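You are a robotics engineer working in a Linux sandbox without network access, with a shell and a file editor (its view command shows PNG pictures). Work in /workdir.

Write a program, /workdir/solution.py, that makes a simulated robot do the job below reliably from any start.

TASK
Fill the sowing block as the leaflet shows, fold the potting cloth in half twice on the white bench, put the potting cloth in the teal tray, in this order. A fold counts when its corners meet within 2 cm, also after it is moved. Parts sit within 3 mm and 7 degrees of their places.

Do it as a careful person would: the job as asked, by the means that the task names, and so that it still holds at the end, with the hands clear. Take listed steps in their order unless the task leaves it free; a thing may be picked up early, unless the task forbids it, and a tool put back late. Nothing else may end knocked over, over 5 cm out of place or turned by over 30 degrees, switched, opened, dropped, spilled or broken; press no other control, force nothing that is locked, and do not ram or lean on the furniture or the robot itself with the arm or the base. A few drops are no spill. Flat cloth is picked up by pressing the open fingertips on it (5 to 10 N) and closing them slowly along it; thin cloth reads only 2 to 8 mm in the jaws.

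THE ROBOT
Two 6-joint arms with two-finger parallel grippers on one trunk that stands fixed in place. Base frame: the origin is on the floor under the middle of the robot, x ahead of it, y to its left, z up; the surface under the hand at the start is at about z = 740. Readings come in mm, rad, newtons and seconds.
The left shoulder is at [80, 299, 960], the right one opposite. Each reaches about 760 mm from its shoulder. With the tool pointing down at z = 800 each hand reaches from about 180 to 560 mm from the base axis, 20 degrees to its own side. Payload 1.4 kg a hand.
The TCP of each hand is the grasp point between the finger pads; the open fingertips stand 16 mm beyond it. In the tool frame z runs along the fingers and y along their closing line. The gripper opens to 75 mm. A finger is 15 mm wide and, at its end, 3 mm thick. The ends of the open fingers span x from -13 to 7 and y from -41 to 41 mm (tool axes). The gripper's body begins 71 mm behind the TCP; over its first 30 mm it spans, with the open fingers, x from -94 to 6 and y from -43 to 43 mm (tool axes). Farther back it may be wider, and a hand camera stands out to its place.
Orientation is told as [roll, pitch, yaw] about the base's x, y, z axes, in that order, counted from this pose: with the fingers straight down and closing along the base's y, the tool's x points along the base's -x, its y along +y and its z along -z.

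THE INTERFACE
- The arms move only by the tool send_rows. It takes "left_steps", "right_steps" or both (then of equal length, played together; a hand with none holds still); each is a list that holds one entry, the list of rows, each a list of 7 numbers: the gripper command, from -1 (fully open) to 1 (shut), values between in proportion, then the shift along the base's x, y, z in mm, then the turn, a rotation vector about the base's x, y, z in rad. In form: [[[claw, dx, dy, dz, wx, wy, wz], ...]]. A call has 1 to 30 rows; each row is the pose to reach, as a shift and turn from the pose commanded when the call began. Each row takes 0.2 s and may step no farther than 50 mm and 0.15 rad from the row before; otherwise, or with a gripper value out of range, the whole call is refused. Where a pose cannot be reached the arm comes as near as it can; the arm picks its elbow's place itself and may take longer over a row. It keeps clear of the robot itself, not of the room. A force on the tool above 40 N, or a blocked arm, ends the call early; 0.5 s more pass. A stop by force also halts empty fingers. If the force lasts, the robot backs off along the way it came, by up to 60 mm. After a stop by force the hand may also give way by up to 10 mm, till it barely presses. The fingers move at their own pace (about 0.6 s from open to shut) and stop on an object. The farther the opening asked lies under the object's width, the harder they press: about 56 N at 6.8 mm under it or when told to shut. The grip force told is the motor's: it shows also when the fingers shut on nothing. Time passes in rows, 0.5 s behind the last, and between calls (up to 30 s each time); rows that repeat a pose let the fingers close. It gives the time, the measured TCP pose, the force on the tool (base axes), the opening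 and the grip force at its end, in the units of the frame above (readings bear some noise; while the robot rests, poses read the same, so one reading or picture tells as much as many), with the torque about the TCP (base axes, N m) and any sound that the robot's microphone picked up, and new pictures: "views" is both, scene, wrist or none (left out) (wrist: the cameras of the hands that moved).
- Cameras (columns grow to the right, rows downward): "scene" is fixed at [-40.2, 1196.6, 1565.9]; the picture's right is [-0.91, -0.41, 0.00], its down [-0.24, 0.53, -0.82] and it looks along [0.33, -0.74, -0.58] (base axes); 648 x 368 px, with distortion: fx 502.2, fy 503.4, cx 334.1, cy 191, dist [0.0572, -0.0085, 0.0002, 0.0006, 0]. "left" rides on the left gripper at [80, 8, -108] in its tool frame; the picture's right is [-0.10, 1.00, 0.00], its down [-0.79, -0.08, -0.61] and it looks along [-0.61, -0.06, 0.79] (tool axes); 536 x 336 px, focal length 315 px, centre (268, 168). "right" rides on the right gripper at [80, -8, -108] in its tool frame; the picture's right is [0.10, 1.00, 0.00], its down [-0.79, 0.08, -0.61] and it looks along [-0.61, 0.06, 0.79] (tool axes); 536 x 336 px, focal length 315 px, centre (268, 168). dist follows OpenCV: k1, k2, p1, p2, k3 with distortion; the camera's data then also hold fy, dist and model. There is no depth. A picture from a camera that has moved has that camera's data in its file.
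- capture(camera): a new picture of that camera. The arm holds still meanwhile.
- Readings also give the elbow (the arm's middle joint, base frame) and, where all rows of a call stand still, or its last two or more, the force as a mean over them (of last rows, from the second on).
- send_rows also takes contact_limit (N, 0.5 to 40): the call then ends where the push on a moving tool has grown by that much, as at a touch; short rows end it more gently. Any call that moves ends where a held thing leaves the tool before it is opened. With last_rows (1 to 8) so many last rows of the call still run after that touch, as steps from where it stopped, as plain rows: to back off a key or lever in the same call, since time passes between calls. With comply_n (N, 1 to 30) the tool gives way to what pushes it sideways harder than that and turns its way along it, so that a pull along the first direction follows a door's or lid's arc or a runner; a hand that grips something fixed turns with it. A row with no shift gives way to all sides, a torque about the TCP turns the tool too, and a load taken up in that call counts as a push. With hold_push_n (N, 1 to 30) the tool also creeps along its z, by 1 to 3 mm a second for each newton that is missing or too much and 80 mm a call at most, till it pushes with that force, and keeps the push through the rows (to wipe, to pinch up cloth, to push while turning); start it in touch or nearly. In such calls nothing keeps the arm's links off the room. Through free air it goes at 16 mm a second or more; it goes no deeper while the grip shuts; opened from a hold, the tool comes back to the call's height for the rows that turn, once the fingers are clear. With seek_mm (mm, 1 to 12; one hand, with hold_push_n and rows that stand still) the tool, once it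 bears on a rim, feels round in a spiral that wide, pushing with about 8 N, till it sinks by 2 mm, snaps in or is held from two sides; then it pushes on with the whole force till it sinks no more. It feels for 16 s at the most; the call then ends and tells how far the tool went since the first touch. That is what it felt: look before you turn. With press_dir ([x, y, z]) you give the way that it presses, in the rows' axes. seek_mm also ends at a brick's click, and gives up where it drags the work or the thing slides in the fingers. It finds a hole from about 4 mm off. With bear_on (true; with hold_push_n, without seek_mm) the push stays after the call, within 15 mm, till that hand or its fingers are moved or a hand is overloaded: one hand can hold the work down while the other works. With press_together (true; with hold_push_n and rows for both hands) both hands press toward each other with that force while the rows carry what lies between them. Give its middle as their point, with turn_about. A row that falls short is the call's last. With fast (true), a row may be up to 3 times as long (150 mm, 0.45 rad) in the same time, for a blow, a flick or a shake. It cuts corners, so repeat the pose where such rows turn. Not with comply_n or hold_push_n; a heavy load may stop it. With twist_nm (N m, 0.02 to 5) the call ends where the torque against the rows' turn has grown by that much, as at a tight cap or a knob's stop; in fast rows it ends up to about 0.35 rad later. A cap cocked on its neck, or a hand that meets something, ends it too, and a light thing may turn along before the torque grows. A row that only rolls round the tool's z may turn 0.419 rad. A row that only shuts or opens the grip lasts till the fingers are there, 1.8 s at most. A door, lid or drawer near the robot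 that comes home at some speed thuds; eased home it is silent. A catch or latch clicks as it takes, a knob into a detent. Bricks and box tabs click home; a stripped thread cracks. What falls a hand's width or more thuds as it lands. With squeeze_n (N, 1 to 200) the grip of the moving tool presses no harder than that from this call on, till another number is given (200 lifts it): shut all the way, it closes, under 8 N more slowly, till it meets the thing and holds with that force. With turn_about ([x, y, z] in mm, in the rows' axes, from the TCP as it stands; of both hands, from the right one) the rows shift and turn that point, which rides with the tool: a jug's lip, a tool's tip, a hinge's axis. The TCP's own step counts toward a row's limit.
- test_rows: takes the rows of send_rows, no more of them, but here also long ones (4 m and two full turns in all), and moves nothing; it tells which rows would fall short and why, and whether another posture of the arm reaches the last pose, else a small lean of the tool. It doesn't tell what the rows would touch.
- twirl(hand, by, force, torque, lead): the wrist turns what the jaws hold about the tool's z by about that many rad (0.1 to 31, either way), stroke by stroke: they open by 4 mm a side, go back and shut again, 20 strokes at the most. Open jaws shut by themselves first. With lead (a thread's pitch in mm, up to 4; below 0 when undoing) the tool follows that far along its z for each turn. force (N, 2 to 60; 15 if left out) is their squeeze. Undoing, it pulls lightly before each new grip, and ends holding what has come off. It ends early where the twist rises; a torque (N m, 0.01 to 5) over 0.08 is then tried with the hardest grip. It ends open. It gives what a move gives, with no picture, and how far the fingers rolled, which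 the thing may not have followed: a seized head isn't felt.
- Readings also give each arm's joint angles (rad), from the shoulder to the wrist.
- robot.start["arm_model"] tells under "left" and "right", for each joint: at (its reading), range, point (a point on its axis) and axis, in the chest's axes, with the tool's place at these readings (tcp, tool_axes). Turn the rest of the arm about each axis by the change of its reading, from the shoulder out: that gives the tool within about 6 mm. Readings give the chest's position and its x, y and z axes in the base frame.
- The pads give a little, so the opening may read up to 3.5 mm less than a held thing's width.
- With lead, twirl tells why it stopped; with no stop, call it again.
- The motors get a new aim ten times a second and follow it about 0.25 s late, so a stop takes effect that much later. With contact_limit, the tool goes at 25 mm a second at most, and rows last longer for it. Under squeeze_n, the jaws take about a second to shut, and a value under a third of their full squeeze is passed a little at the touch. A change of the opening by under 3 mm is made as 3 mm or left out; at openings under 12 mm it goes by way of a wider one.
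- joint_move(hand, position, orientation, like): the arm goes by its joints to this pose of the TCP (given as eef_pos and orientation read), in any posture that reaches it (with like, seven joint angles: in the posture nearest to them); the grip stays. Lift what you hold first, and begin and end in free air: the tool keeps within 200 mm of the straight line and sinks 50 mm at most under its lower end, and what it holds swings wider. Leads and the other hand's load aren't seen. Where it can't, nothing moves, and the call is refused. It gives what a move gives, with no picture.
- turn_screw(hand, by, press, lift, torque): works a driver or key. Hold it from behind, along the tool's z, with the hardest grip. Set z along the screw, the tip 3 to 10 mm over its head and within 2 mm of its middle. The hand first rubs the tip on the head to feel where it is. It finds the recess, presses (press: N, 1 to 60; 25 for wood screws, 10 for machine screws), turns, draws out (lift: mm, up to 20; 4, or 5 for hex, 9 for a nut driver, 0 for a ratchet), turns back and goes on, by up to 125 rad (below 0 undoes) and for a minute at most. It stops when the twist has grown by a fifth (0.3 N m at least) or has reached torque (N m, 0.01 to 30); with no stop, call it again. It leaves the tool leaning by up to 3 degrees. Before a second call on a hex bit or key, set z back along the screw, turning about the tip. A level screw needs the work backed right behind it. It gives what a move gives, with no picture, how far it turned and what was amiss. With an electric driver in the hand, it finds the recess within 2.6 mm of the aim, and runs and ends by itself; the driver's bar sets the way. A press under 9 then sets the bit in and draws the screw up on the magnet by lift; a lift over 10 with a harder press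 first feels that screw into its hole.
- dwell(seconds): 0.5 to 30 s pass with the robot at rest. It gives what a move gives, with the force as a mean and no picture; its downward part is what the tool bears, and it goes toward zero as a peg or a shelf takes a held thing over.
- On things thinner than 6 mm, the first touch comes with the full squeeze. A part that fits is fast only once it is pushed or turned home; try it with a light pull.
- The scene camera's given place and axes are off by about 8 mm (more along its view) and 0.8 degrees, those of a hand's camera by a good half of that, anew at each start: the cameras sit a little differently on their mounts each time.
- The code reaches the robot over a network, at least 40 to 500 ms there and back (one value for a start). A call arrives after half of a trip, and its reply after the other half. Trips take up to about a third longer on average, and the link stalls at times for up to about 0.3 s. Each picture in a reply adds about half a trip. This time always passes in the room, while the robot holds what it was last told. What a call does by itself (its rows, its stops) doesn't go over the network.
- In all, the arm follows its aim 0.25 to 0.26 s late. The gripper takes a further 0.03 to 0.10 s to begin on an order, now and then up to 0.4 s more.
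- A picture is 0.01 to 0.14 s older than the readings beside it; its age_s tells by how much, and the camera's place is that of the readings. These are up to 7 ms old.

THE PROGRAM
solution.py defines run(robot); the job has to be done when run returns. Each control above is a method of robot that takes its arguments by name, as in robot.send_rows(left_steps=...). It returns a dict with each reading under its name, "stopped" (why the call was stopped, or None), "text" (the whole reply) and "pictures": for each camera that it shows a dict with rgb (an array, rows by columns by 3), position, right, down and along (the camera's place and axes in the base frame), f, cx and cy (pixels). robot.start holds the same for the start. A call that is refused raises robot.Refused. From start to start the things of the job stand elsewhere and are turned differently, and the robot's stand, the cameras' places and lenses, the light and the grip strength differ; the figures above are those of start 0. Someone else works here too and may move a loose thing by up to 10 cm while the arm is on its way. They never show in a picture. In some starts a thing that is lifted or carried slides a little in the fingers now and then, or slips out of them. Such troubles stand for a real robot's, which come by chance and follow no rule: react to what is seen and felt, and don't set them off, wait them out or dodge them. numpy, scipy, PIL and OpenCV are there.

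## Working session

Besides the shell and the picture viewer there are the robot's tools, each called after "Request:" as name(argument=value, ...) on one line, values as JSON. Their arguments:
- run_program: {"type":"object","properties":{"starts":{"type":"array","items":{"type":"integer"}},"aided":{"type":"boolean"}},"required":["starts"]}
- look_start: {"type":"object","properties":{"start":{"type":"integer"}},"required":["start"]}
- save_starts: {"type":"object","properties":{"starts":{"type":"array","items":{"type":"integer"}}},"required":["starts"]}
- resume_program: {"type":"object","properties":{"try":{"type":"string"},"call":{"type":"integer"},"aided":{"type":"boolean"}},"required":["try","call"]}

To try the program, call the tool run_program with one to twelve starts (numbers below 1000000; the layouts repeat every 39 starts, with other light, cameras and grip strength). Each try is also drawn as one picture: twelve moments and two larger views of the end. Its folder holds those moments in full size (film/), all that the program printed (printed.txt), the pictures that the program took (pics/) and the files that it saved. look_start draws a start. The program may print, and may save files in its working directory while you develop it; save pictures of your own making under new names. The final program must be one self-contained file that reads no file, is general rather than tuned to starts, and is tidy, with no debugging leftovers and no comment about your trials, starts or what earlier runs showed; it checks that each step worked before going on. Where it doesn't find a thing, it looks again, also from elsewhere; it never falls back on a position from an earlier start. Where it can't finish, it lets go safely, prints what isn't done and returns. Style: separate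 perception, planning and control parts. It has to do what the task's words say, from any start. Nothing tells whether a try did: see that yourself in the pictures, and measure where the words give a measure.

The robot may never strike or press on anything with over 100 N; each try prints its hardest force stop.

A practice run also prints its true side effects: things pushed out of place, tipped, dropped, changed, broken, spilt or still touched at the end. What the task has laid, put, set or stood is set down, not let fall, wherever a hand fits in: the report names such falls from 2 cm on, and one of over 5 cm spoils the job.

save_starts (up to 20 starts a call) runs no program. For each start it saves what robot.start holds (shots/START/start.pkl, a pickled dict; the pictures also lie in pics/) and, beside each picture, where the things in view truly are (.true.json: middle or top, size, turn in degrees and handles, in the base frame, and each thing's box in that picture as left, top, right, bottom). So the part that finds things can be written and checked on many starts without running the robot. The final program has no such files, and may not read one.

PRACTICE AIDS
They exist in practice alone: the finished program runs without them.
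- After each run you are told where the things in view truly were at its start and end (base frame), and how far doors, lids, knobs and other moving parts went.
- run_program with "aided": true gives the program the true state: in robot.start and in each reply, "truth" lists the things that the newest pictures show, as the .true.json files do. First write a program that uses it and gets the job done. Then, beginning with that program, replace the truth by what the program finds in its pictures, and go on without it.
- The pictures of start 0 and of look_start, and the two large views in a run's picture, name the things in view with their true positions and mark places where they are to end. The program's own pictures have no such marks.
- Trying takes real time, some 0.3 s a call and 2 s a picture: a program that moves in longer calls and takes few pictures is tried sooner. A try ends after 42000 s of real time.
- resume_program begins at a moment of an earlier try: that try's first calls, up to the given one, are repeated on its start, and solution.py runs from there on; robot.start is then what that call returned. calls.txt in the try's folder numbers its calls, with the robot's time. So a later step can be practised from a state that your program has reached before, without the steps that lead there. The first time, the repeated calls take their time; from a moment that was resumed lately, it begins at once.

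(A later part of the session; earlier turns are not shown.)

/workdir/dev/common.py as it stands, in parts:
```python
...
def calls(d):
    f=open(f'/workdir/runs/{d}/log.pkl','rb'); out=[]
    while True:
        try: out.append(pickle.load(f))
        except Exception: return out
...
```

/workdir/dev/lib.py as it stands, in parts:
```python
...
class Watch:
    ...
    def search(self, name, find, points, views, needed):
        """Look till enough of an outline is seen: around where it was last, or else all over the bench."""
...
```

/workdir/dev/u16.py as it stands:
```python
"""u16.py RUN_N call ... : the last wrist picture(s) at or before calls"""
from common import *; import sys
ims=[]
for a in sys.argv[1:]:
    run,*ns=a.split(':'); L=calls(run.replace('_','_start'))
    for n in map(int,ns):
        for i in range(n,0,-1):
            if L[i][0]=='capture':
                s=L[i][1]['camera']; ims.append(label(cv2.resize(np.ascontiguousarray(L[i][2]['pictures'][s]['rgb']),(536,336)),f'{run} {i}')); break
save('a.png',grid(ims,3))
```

```bash
cd /workdir; cat src/74_fill.py
```

```text
class Filling:
    """Puts the parts into the block with the left hand."""

    SQUEEZE = 35.0
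    AIMS = (0.0, 2.5, -2.5)

    def __init__(self, workplace):
        self.workplace, self.body, self.arm = workplace, workplace.body, workplace.left
        self.part = self.gripped = self.held = self.aside_from = None
        self.misses, self.shunned = 0, []

    def router(self, part, *ignored):
        return Router(self.arm.rig, self.workplace.obstacles(part, *ignored), part, self.shunned)

    def allows(self, way):
        return self.body.allows(self.arm, way.poses[::-1])

    def plan_take(self, part):
        """The part to take and the way to it: the wanted one, or else a neighbour that stands in the way."""
        places = self.workplace.places
        if part not in places:
            raise Failure(f"the {part.name} was not found")
        self.aside_from = None
        for way in filter(self.allows, self.router(part).takes(places[part])):
            return part, way
        self.aside_from = places[part][:3, 3]
        near = sorted(set(places) - {part}, key=lambda other: np.linalg.norm(places[other][:3, 3] - self.aside_from))[:3]
        for others in (*itertools.combinations(near, 1), *itertools.combinations(near, 2), near):
            if any(filter(self.allows, self.router(part, *others).takes(places[part]))):
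                for other in others:
                    for way in filter(self.allows, self.router(other).takes(places[other], self.aside_from)):
                        return other, way
        self.workplace.refuted[part].append(places[part])
        raise Failure(f"the hand cannot get at the {part.name}")

    def look_at(self, points, way):
        """A picture of the points from the top of a way, or from near it."""
        arm = self.arm
        gap = arm.gap if arm.load else way.gap
        joints = self.workplace.lookouts[arm].near(points, gap, arm.rig.joints_for(way.poses[-1]), arm.load)
        return self.workplace.look_from(arm, joints, gap)

    def descend(self, poses):
        self.body.travel(self.arm, self.arm.rig.joints_for(poses[-1]))
        self.body.follow(self.arm, poses[-2::-1], 14.0, rest=1)

    def withdraw(self, poses):
        """Go up a way from the present height on."""
        above = poses[poses[:, 2, 3] > self.arm.pose[2, 3] + 2]
        if len(above):
            self.body.follow(self.arm, above, 14.0, rest=1)

    def note_hold(self, part, held):
        self.part, self.held = part, held
        self.arm.load = [part.hull(held)] if part else []

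    def take(self, part, way):
        body, arm, workplace = self.body, self.arm, self.workplace
        planned = workplace.places[part]
        say('take',part.name,way.poses[0][:3,3],'yaw',round(heading(-way.poses[0][:3,0])/DEG),'slant',round(way.slant/DEG),'room',round(way.room),'gap',way.gap)  # DEV

        def poses_after(view):
            workplace.places[part] = workplace.refit_part(part, view)
            return shifted(way.poses, apply(workplace.places[part], part.grip * UP) - apply(planned, part.grip * UP))

        self.shunned.append(way.poses[0])
        poses = poses_after(self.look_at(part.hull(planned), way))
        try:
            self.descend(poses[3:])
            poses = poses_after(body.look(arm))
            body.follow(arm, poses[2::-1], 10.0, rest=1)
            body.settle(arm, poses[0], [0, 0, 0], 1.8, 3.0)
            gap = body.grip(arm, 0.0, self.SQUEEZE)
            if abs(gap - jaw_gap(part, part.grip) + 2) > 6:
                body.grip(arm, way.gap)
                workplace.refuted[part].append(planned)
                raise Failure(f"the fingers missed the {part.name}")
            self.gripped = centred(np.linalg.inv(arm.pose) @ workplace.places.pop(part), part.grip)
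            say('  gap',gap,'held',self.gripped[:3,3])  # DEV
            self.note_hold(part, self.gripped)
            self.shunned.pop()
        finally:
            self.withdraw(poses)

    def check_hold(self, view):
        """Update how the part lies in the fingers; raises if it has left them. A black foot cannot be told from a hole behind it."""
        part = self.part
        if view.gap < 8:
            self.note_hold(None, None)
            raise Failure(f"the {part.name} slipped out of the fingers")
        holes = [apply(self.workplace.block, mouth) for mouth in Block.mouths()]
        usable = view.free_of(holes if "black" in part.materials else [])
        self.note_hold(part, fit_held(view, usable, part, self.gripped, self.misses > 1))
        change = twist_between(self.gripped, self.held)
        if np.linalg.norm(change[:3]) > 3.5 or abs(change[4]) > 4 * DEG:
            self.gripped = self.held
        view.load = self.arm.load

    def put(self):
        body, arm, workplace, part = self.body, self.arm, self.workplace, self.part
        self.check_hold(body.look(arm))
        router = self.router(part)
        place, way = next((put for put in router.puts(self.held, self.aside_from) if self.allows(put[1])), (None, None))
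        if way is None:
            raise Failure(f"there is no place for the {part.name}")
        in_hole = place is router.seat
        say('put',part.name,in_hole,way.poses[0][:3,3],'yaw',round(heading(-way.poses[0][:3,0])/DEG),'slant',round(way.slant/DEG),'room',round(way.room))  # DEV
        aim = self.AIMS[self.misses % len(self.AIMS)] * unit(way.poses[0, :3, 0] * [1, 1, 0])

        def poses_after(view):
            self.check_hold(view)
            goal = shifted(seat_of(workplace.refit_block(view), part), aim) if in_hole else place
            poses = placing(way.poses, self.held, goal)
            if arm.kinematics.inverse(poses[:3])[:, 2].min() < 0.2:
                raise Failure(f"the place of the {part.name} is out of reach")
            return poses

        sought = apply(workplace.block, np.r_[Block.HOLES, Block.CORNERS]) if in_hole else part.hull(place)
        self.shunned.append(way.poses[0])
        poses = poses_after(self.look_at(sought, way))
        try:
            self.descend(poses[2:])
            poses = poses_after(body.look(arm))
            self.lower(poses, in_hole)
            body.grip(arm, way.gap)
            self.note_hold(None, None)
            self.misses = 0
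            if in_hole:
                workplace.seated.append(part)
            else:
                workplace.places[part] = place
            self.withdraw(poses[:3])
            workplace.refit_part(part, body.look(arm))
            self.shunned.pop()
        finally:
            self.withdraw(poses)

    def lower(self, poses, in_hole):
        """Set the held part down the last stretch of a way; raises if it stays on the hole's rim."""
        body, arm, foot = self.body, self.arm, self.held[:3, 3]

        def sinks(height, radius=0.0):
            goal = shifted(poses[0], height * UP)
            ring = shifted(goal, about(2, np.arange(9 if radius else 0) * np.pi / 4) @ [radius, 0, 0])
            body.follow(arm, [*ring, goal], 4.0, rest=1, touching=True)
            say('  down',height,radius,apply(arm.pose, foot) - apply(goal, foot),arm.force)  # DEV
            return apply(arm.pose, foot)[2] - apply(goal, foot)[2] < 8.5

        if in_hole:
            body.settle(arm, shifted(poses[2], -2 * UP), foot, 0.8, 4.0)
        entered = not in_hole or any(sinks(6, radius) for radius in (0, 2.5, 5))
        if not (entered and sinks(-3)) and in_hole:
            self.misses += 1
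            raise Failure(f"the {self.part.name} does not go into its hole")

    def review(self):
        """Find anew where everything is."""
        views = self.workplace.check_seated()
        self.workplace.look_for_parts(views, fallen=True, held=self.part)

    def back_off(self):
        """Stand a part that is still held on a free spot of the bench."""
        body, arm = self.body, self.arm
        if self.part is None:
            return
        try:
            self.aside_from = self.workplace.block[:3, 3]
            self.put()
        except Failure:
            if self.part is not None:
                spot = free_spots(self.workplace.obstacles(), arm.rig)[0][:3, 3]
                tool = tool_pose(spot, heading(spot - arm.kinematics.base))
                low = shifted(tool, (BENCH - min(apply(tool, arm.load[0])[:, 2].min(), BENCH - Hand.TIP)) * UP)
                self.descend([low, shifted(low, 115 * UP)])
                body.grip(arm, Hand.OPEN)
                self.note_hold(None, None)
                self.withdraw(shifted(low, [115 * UP]))

    def run(self):
        """Seat the parts in the leaflet's order, and go over them again at the end."""
        workplace, troubles = self.workplace, 0
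        workplace.look_for_parts(workplace.survey())
        for _ in range(40):
            wanted = [part for part in PARTS if part not in workplace.seated]
            if not wanted:
                self.review()
                if len(workplace.seated) == len(PARTS):
                    return
                continue
            try:
                misses = self.misses
                if self.part is None:
                    self.take(*self.plan_take(wanted[0]))
                self.put()
            except Failure as trouble:
                say('TROUBLE',trouble)  # DEV
                troubles += 1
                if troubles > 12:
                    raise
                if self.misses == misses:
                    self.review()
        raise Failure("the block does not get full")
```

```bash
cd /workdir; sed -n 186,218p runs/141_start432/log.txt | cut -c1-180; grep -n "def check_seated" -A42 src/70_survey.py; grep -n "def refit_part" -A28 src/70_survey.py; cd dev; python3 u16.py 141_432:367 141_432:371 141_432:375 141_432:382 141_432:386 141_432:389 141_432:392 141_432:395; sed -n 365,396p ../runs/141_start432/calls.txt | cut -c1-60 | grep -n capture
```

```text
[351 527s]   refit dropper bottle [ 4.49 -4.12  0.51  0.21 -0.31  0.  ] 0.5 0.41 81
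[353 530s] take leaf brush [466.06  83.47 782.01] yaw -28 slant 25 room 30 gap 45.655172413793096
[356 535s]   refit leaf brush [ 0.61 -0.72 -0.22 -0.24 -0.66  0.01] 0.74 0.81 143
[360 540s]   refit leaf brush [-0.34  1.38 -1.18 -0.38 -0.09  0.  ] 0.77 0.85 138
[361 542s]    settle [ 1.17 -0.19  3.56] [-0.23 -0.36  0.02]
[362 543s]    settle [-0.55 -0.25 -1.48] [ 0.11  0.29 -0.03]
[363 545s]   gap 24.8 held [16.55  0.   35.89]
[366 549s]   held [-0.84 -0.34  1.02  0.12  0.01 -0.06] 0.9 24.8
[367 549s] put leaf brush True [590.03 229.91 790.09] yaw -58 slant 25 room 12
[370 554s]   held [-0.84 -0.22  1.07  0.    0.   -0.  ] 0.86 24.8
[370 554s]   block [-0.11  2.06 -0.51  0.01 -0.    0.16] 0.92 202
[374 561s]   held [-0.94  0.06  1.13  0.04 -0.   -0.02] 0.47 24.8
[374 561s]   slid? [ 2.6  -0.42  7.71 -0.04 14.59  0.03] 0.85 SLID
[374 561s]   block [ 0.62 -2.43 -0.51 -0.05  0.08 -0.23] 0.88 104
[374 561s]    settle [-3.38  3.84 -5.88] [12.62  7.96 -0.23]
[375 564s]    settle [-0.26  1.57 -3.47] [2.84 1.87 0.27]
[376 565s]    settle [-0.66  0.44 -3.33] [2.22 1.88 0.24]
[377 566s]   down 6 0 [ 1.97 -1.85  1.07] [1.9 0.1 0.4]
[378 568s]   down -3 0.0 [ 2.99 -2.84  5.1 ] [-0.6 -1.1 -0.2]
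[382 572s]   refit leaf brush [-2.68  6.01  0.2  -0.34  0.2   0.  ] 0.48 0.48 60
[386 580s] block again [620.8  235.69 768.03] 0.87 141
[395 601s] seated blue seed tube [ 0.74  0.65 -2.87  0.19 -0.21  0.  ] 0.44 0.5
[395 601s] seated yellow seed tube [ 0.36  0.98 -1.63 -0.27 -0.21  0.  ] 0.45 0.46
[395 601s] seated red seed tube [ 0.2   1.79 -3.74 -0.36  0.08  0.  ] 0.52 0.46
[395 601s] seated purple seed tube [ 0.29 -0.98 -2.4  -0.59  0.17  0.  ] 0.37 0.49
[395 601s] seated green seed tube [ 0.07  0.46 -2.28 -0.43 -0.29  0.  ] 0.39 0.44
[395 601s] seated dust blower [-1.76  0.6  -2.52 -0.1   0.01 -0.  ] 0.55 0.58
[395 601s] seated soil tamper [-2.61  1.47  1.13 -0.56 -0.64  0.  ] 0.6 0.63
[395 601s] seated seedling dibber [ 0.5  -0.53 -3.06  0.02  0.18  0.  ] 0.54 0.6
[395 601s] seated dropper bottle [ 0.35 -1.19  0.51 -0.17  0.44 -0.  ] 0.54 0.62
[395 601s] seated leaf brush [-0.77  0.89 -0.9   0.07 -0.23 -0.  ] 0.23 0.31
[440 679s]   search teal tray (array([ 580.38, -503.63,   70.98]), np.float64(1.0), np.float64(3.3))
[450 694s]   search potting cloth (array([ 517.4 , -125.97,    3.98]), np.float64(1.0), np.float64(0.8))
185:    def check_seated(self):
186-        """Look at the block from three sides and strike off the parts that do not sit in their holes."""
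187-        views = self.look_for_block()
188-        views += self.look_over(apply(self.block, Block.HOLES + 30 * UP), 3, views)
189-        for part in list(self.seated):
190-            seat = seat_of(self.block, part)
191-            sights = [(view, self.usable(view, part, seat[:3, 3])) for view in views]
192-            fit, rating = fit_part(sights, part, seat, spread_of(2, DEG), Block.HOLE_DEPTH + 2)
193-            miss = twist_between(seat, fit.pose)
194-            say('seated',part.name,miss/[1,1,1,DEG,DEG,DEG],round(fit.support,2),round(rating,2))  # DEV
195-            if rating < 0.3 or np.linalg.norm(miss[:3]) > 6:
196-                self.seated.remove(part)
197-        return views
198-
199-    def refit_part(self, part, view):
200-        """The part's pose in a close picture, or as known if too little of it shows; raises if it is not there.
201-
202-        A part that is seen end on does not show its colours.
203-        """
204-        pose = self.obstacles().places[part]
205-        usable = self.usable(view, part, pose[:3, 3])
206-        if shown_share(view, usable, part, pose) < 0.4:
207-            say('  refit',part.name,'hidden'); mark(view,'part',part.outline,pose,usable)  # DEV
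208-            return pose
209-        sunk = (Block.HOLE_DEPTH + 2) * (part in self.seated)
210-        guess = snap(view, usable, lambda eye: part.outline(eye, sunk), pose, level_shifts(7, 0.5))[0]
211-        fit, rating = fit_part([(view, usable)], part, guess, spread_of([2, 2, 0.7], DEG if pose[2, 2] > 0.95 else 3 * DEG), sunk)
212-        say('  refit',part.name,twist_between(pose,fit.pose)/[1,1,1,DEG,DEG,DEG],round(rating,2),round(fit.support,2),fit.count); mark(view,'part',part.outline,fit.pose,usable)  # DEV
213-        end_on = abs(unit(view.camera[:3, 3] - pose[:3, 3]) @ pose[:3, 2]) > np.cos(12 * DEG)
214-        if fit.support < 0.3 or (rating < 0.25 and not end_on):
215-            self.refuted[part].append(pose)
216-            raise Failure(f"the {part.name} is not where it was")
217-        upright = fit.pose[2, 2] > np.cos(2 * DEG)
218-        return pose_of(fit.pose[:3, 3]) if upright else fit.pose
219-
220-    def refit_block(self, view):
221-        """The block's pose in a close picture, which also updates its place; raises if it is not where it was."""
222-        usable = self.usable(view)
223-        fit = fit_block(view, usable, self.block, [2, 2, 0.4], np.array([0.15, 0.15, 0.5]) * DEG)
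224-        say('  block',twist_between(self.block,fit.pose)/[1,1,1,DEG,DEG,DEG],round(fit.support,2),fit.count); mark(view,'block',Block.outline,fit.pose,usable)  # DEV
225-        if fit.support < (0.5 if fit.count > 150 else 0.33):
226-            raise Failure("the block is not where it was")
227-        self.block = levelled(fit.pose)
199:    def refit_part(self, part, view):
200-        """The part's pose in a close picture, or as known if too little of it shows; raises if it is not there.
201-
202-        A part that is seen end on does not show its colours.
203-        """
204-        pose = self.obstacles().places[part]
205-        usable = self.usable(view, part, pose[:3, 3])
206-        if shown_share(view, usable, part, pose) < 0.4:
207-            say('  refit',part.name,'hidden'); mark(view,'part',part.outline,pose,usable)  # DEV
208-            return pose
209-        sunk = (Block.HOLE_DEPTH + 2) * (part in self.seated)
210-        guess = snap(view, usable, lambda eye: part.outline(eye, sunk), pose, level_shifts(7, 0.5))[0]
211-        fit, rating = fit_part([(view, usable)], part, guess, spread_of([2, 2, 0.7], DEG if pose[2, 2] > 0.95 else 3 * DEG), sunk)
212-        say('  refit',part.name,twist_between(pose,fit.pose)/[1,1,1,DEG,DEG,DEG],round(rating,2),round(fit.support,2),fit.count); mark(view,'part',part.outline,fit.pose,usable)  # DEV
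213-        end_on = abs(unit(view.camera[:3, 3] - pose[:3, 3]) @ pose[:3, 2]) > np.cos(12 * DEG)
214-        if fit.support < 0.3 or (rating < 0.25 and not end_on):
215-            self.refuted[part].append(pose)
216-            raise Failure(f"the {part.name} is not where it was")
217-        upright = fit.pose[2, 2] > np.cos(2 * DEG)
218-        return pose_of(fit.pose[:3, 3]) if upright else fit.pose
219-
220-    def refit_block(self, view):
221-        """The block's pose in a close picture, which also updates its place; raises if it is not where it was."""
222-        usable = self.usable(view)
223-        fit = fit_block(view, usable, self.block, [2, 2, 0.4], np.array([0.15, 0.15, 0.5]) * DEG)
224-        say('  block',twist_between(self.block,fit.pose)/[1,1,1,DEG,DEG,DEG],round(fit.support,2),fit.count); mark(view,'block',Block.outline,fit.pose,usable)  # DEV
225-        if fit.support < (0.5 if fit.count > 150 else 0.33):
226-            raise Failure("the block is not where it was")
227-        self.block = levelled(fit.pose)
2:366 549.2 s capture
6:370 553.8 s capture
10:374 561.0 s capture
18:382 571.7 s capture
22:386 580.0 s capture
25:389 589.5 s capture
28:392 594.0 s capture
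31:395 601.2 s capture
```

View /workdir/view/a.png

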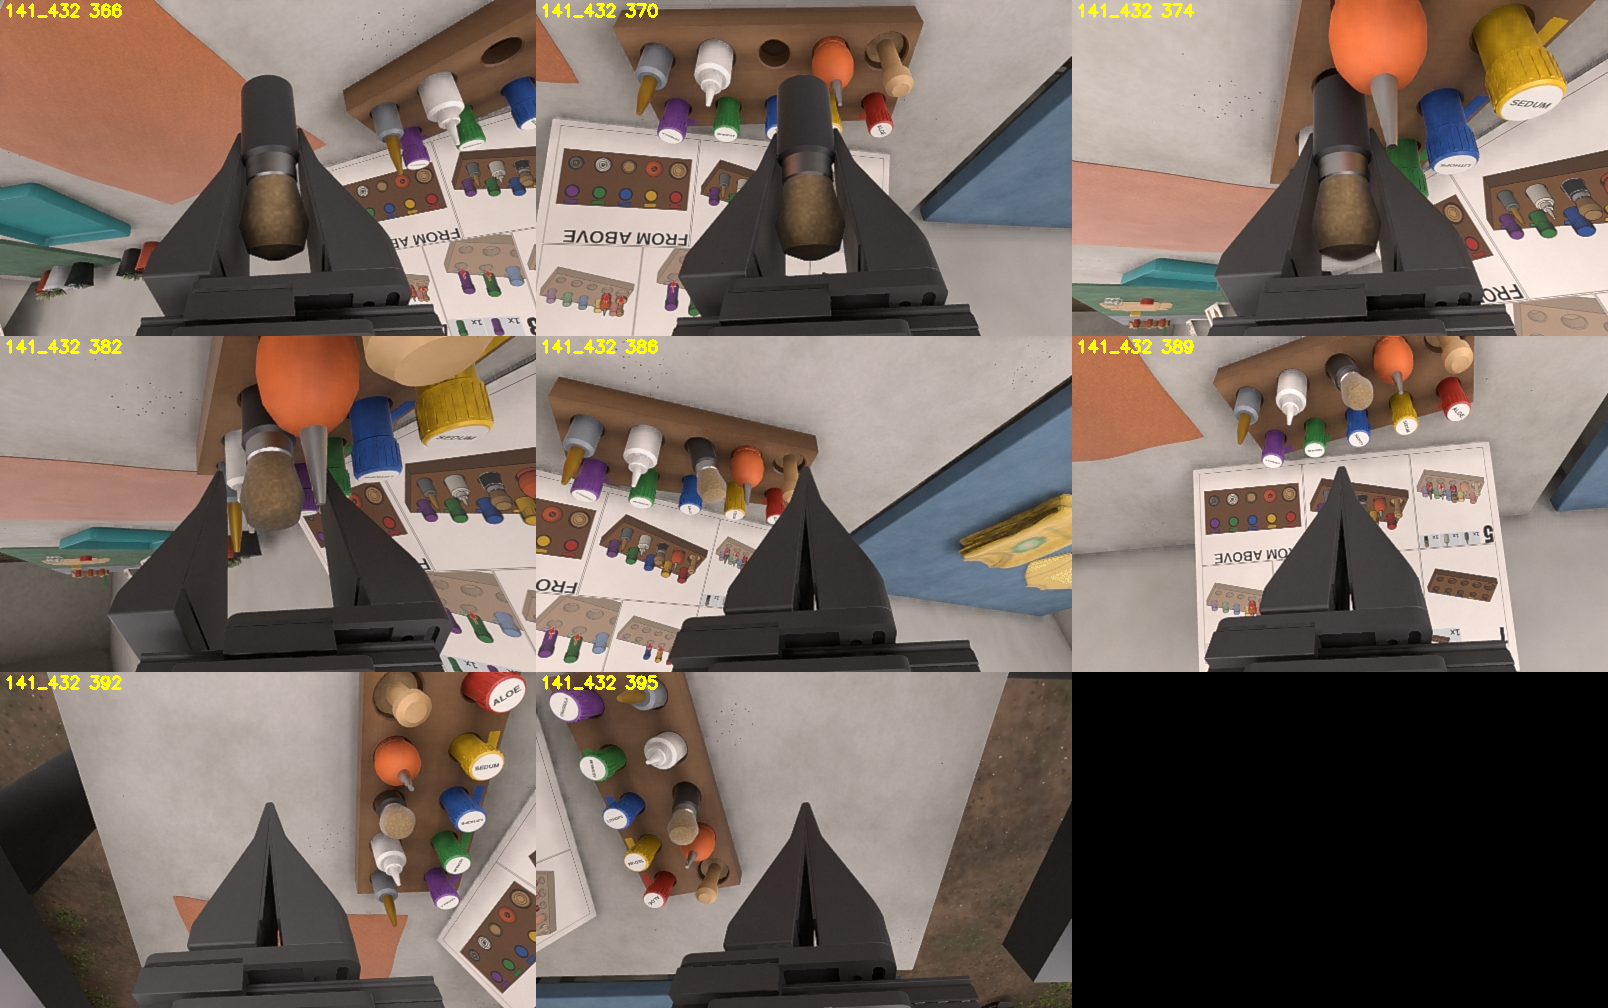

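```bash
cd /workdir; grep -n "def fit_held" -B22 -A28 src/25_seeparts.py; grep -n "def fit_part" -A22 src/25_seeparts.py; echo; grep -h "slid?" runs/1[23][0-9]_*/log.txt runs/14*/log.txt | wc -l; grep "SLID" -B1 runs/1[123][0-9]_*/log.txt runs/14*/log.txt | grep -v "^--" | cut -c6-130 | sed 's/log.txt//' | tail -60
```

```text
84-
85-def seat_scores(view, parts, blocks):
86-    """For each pose of the block, how well these parts would match the picture in their holes, in all."""
87-    return sum((part_scores([(view, view.free)], part, seat_of(blocks, part)) for part in parts), np.zeros(len(blocks)))
88-
89-
90-def search_by_parts(view, parts, block, span):
91-    """The likeliest level pose of the block within span of this one, going by the parts that sit in it."""
92-    for reach, step, turn in ((span, 5, 4 * DEG), (6, 1, 0.5 * DEG)):
93-        bests = []
94-        for yaw in heading(block[:3, 0]) + np.arange(-10, 11) * turn:
95-            guesses = pose_of(block[:3, 3] + level_shifts(reach, step), about(2, yaw))
96-            bests.append(guesses[seat_scores(view, parts, guesses).argmax()])
97-        block = bests[seat_scores(view, parts, np.array(bests)).argmax()]
98-    return block
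99-
100-
101-def shown_share(view, usable, part, pose):
102-    points = part.outline(apply(np.linalg.inv(pose), view.camera[:3, 3]))[0]
103-    return (sample(usable, view.project(apply(pose, points))) > 0.99).mean()
104-
105-
106:def fit_held(view, usable, part, gripped, doubtful):
107-    """The part's pose in the tool frame, where it may have slid from the pose it was gripped in.
108-
109-    A swing toward the camera hardly shows, so it is only considered if nothing else fits or that pose is doubtful.
110-    """
111-    axes, sights = view.tool[:3, :3], [(view, usable)]
112-
113-    def snapped(swing, span, step):
114-        offsets = np.arange(-span, span + 0.1, step)
115-        guess = view.tool @ pose_of([0, 0, 0], about(1, swing)) @ gripped
116-        return snap(view, usable, part.outline, guess, grid_of(offsets, [-0.4, 0, 0.4], offsets) @ axes.T)
117-
118-    def aligned(guess, swing):
119-        return align(sights, part.outline, guess, spread_of([0.7, 0.5, 0.7], [0.4 * DEG, swing, 0.4 * DEG], axes), (2, 1.5))
120-
121-    fit = aligned(snapped(0, 5, 0.4)[0], 0.1 * DEG)
122-    say('  held',twist_between(gripped,np.linalg.inv(view.tool)@fit.pose)/[1,1,1,DEG,DEG,DEG],round(fit.support,2),view.gap)  # DEV
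123-    if fit.support < (0.75 if doubtful else 0.47):
124-        guess = max((snapped(swing, 16, 0.8) for swing in np.arange(-30, 31, 5) * DEG), key=lambda found: found[1])[0]
125-        slid = aligned(snap(view, usable, part.outline, guess, level_shifts(0.9, 0.3)[:, [0, 2, 1]] @ axes.T)[0], 3 * DEG)
126-        say('  slid?',twist_between(gripped,np.linalg.inv(view.tool)@slid.pose)/[1,1,1,DEG,DEG,DEG],round(slid.support,2),'SLID'*int(slid.support>max(fit.support+.2,.66)))  # DEV
127-        if slid.support > max(fit.support + 0.2, 0.66):
128-            fit = slid
129-    mark(view,'held',part.outline,fit.pose)  # DEV
130-    return np.linalg.inv(view.tool) @ fit.pose if fit.support > 0.45 else gripped
69:def fit_part(sights, part, guess, information, sunk=0.0):
70-    """Align a part from a guessed pose; gives the fit and a rating of it from 0 to 1."""
71-    fit = align(sights, lambda eye: part.outline(eye, sunk), guess, information, (4, 3, 2, 1.5))
72-    return fit, float(np.sqrt(fit.support * part_scores(sights, part, fit.pose[None])[0]))
73-
74-
75-def search_part(sights, part, poses, information, count):
76-    """So many fits, with their ratings, that start from the likeliest of the poses."""
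77-    scores = np.concatenate([part_scores(sights, part, poses[k:k + 20000]) for k in range(0, len(poses), 20000)])
78-    fits = []
79-    for peak in peaks(poses, scores, count, 25):
80-        guesses = shifted(peak, level_shifts(3, 1.5))
81-        fits.append(fit_part(sights, part, guesses[part_scores(sights, part, guesses).argmax()], information))
82-    return fits
83-
84-
85-def seat_scores(view, parts, blocks):
86-    """For each pose of the block, how well these parts would match the picture in their holes, in all."""
87-    return sum((part_scores([(view, view.free)], part, seat_of(blocks, part)) for part in parts), np.zeros(len(blocks)))
88-
89-
90-def search_by_parts(view, parts, block, span):
91-    """The likeliest level pose of the block within span of this one, going by the parts that sit in it."""

16
120_start338/-[357 537s]   held [-0.34  0.23  0.06 -0.05 -0.01  0.03] 0.43 25.0
120_start338/:[357 537s]   slid? [-4.62 -0.29  1.99  0.09 -5.5  -0.05] 0.91 SLID
140_start440/-[359 580s]   held [ 0.08 -0.31 -0.12  0.07 -0.01 -0.03] 0.46 24.4
140_start440/:[359 580s]   slid? [-4.02 -0.19  1.14  0.11 -5.14 -0.05] 0.76 SLID
141_start432/-[374 561s]   held [-0.94  0.06  1.13  0.04 -0.   -0.02] 0.47 24.8
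141_start432/:[374 561s]   slid? [ 2.6  -0.42  7.71 -0.04 14.59  0.03] 0.85 SLID
141_start433/-[319 504s]   held [-1.4   0.04 -1.04 -0.05  0.01  0.04] 0.46 28.1
141_start433/:[319 504s]   slid? [ 1.05  0.11 -1.62 -0.17  5.49  0.16] 0.7 SLID
141_start436/-[320 494s]   held [-2.87 -0.14  3.17 -0.27  0.    0.16] 0.36 22.8
141_start436/:[320 494s]   slid? [-3.48  0.43  0.71 -0.53 -9.94  0.26] 0.69 SLID
```

```bash
cd /workdir/dev; cat > /tmp/b1.py <<'E'
import glob,re,numpy as np,collections
np.set_printoptions(precision=2,suppress=True,linewidth=150)
D=collections.defaultdict(list)
for f in sorted(glob.glob('/workdir/runs/1[0-4]*/log.txt')):
    for l in open(f):
        m=re.search(r'seated ([a-z ]+) \[(.*)\] (\S+) (\S+)',l)
        if m: D[m[1]].append((float(m[3]),float(m[4]),f.split('/')[3][:3]+f.split('/')[3][9:]))
for k,v in D.items():
    a=np.array([x[:2] for x in v]); print(k,len(v),'sup',np.percentile(a[:,0],[2,10,50]),sorted(v)[:4])
from common import calls
for i,(n,k,r) in enumerate(calls('141_start432')):
    if 364<i<396 and n=='capture':
        for t in r.get('truth',[]):
            if t['name']=='leaf brush': print(i,{k:v for k,v in t.items() if k not in('name','box','size')})
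E
PYTHONPATH=.:$PYTHONPATH python3 /tmp/b1.py | cut -c1-220
```

```text
blue seed tube 148 sup [0.46 0.51 0.6 ] [(0.27, 0.07, '130379'), (0.42, 0.48, '119324'), (0.44, 0.5, '141432'), (0.46, 0.51, '119324')]
yellow seed tube 148 sup [0.41 0.45 0.56] [(0.27, 0.14, '130379'), (0.33, 0.44, '117273'), (0.39, 0.48, '119324'), (0.41, 0.48, '119324')]
red seed tube 135 sup [0.44 0.48 0.59] [(0.32, 0.17, '130379'), (0.41, 0.46, '119324'), (0.42, 0.47, '119324'), (0.45, 0.43, '131402')]
purple seed tube 126 sup [0.39 0.49 0.6 ] [(0.04, 0.02, '130379'), (0.17, 0.13, '119324'), (0.37, 0.49, '141432'), (0.41, 0.53, '117278')]
green seed tube 125 sup [0.46 0.5  0.6 ] [(0.22, 0.08, '130379'), (0.39, 0.44, '141432'), (0.45, 0.49, '117278'), (0.47, 0.47, '130364')]
dust blower 125 sup [0.49 0.56 0.68] [(0.23, 0.22, '130379'), (0.46, 0.53, '119315'), (0.49, 0.54, '119329'), (0.5, 0.55, '120339')]
soil tamper 119 sup [0.49 0.53 0.65] [(0.29, 0.31, '130379'), (0.48, 0.54, '120339'), (0.48, 0.58, '100171'), (0.5, 0.55, '129381')]
seedling dibber 119 sup [0.48 0.55 0.68] [(0.02, 0.04, '130379'), (0.43, 0.53, '119323'), (0.47, 0.51, '1391023'), (0.49, 0.54, '129357')]
dropper bottle 119 sup [0.46 0.53 0.64] [(0.19, 0.21, '130379'), (0.4, 0.52, '117278'), (0.45, 0.57, '131402'), (0.48, 0.59, '100162')]
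leaf brush 118 sup [0.43 0.51 0.61] [(0.23, 0.23, '130379'), (0.23, 0.31, '141432'), (0.43, 0.49, '117278'), (0.44, 0.45, '141433')]
366 {'centre': [434.0, 103.0, 893.0], 'yaw': 8.0, 'tilt': 0, 'foot_top_z': [852.0, 935.0]}
370 {'centre': [530.0, 234.0, 934.0], 'yaw': 55.0, 'tilt': 8, 'foot_top_z': [890.0, 978.0]}
374 {'centre': [587.0, 237.0, 818.0], 'yaw': -22.0, 'tilt': 0, 'foot_top_z': [776.0, 859.0]}
382 {'centre': [586.0, 238.0, 797.0], 'yaw': -22.0, 'tilt': 15, 'foot_top_z': [752.0, 842.0]}
386 {'centre': [586.0, 238.0, 797.0], 'yaw': -22.0, 'tilt': 15, 'foot_top_z': [752.0, 842.0]}
389 {'centre': [586.0, 238.0, 797.0], 'yaw': -22.0, 'tilt': 15, 'foot_top_z': [752.0, 842.0]}
392 {'centre': [586.0, 238.0, 797.0], 'yaw': -22.0, 'tilt': 15, 'foot_top_z': [752.0, 842.0]}
395 {'centre': [586.0, 238.0, 797.0], 'yaw': -22.0, 'tilt': 15, 'foot_top_z': [752.0, 842.0]}
```

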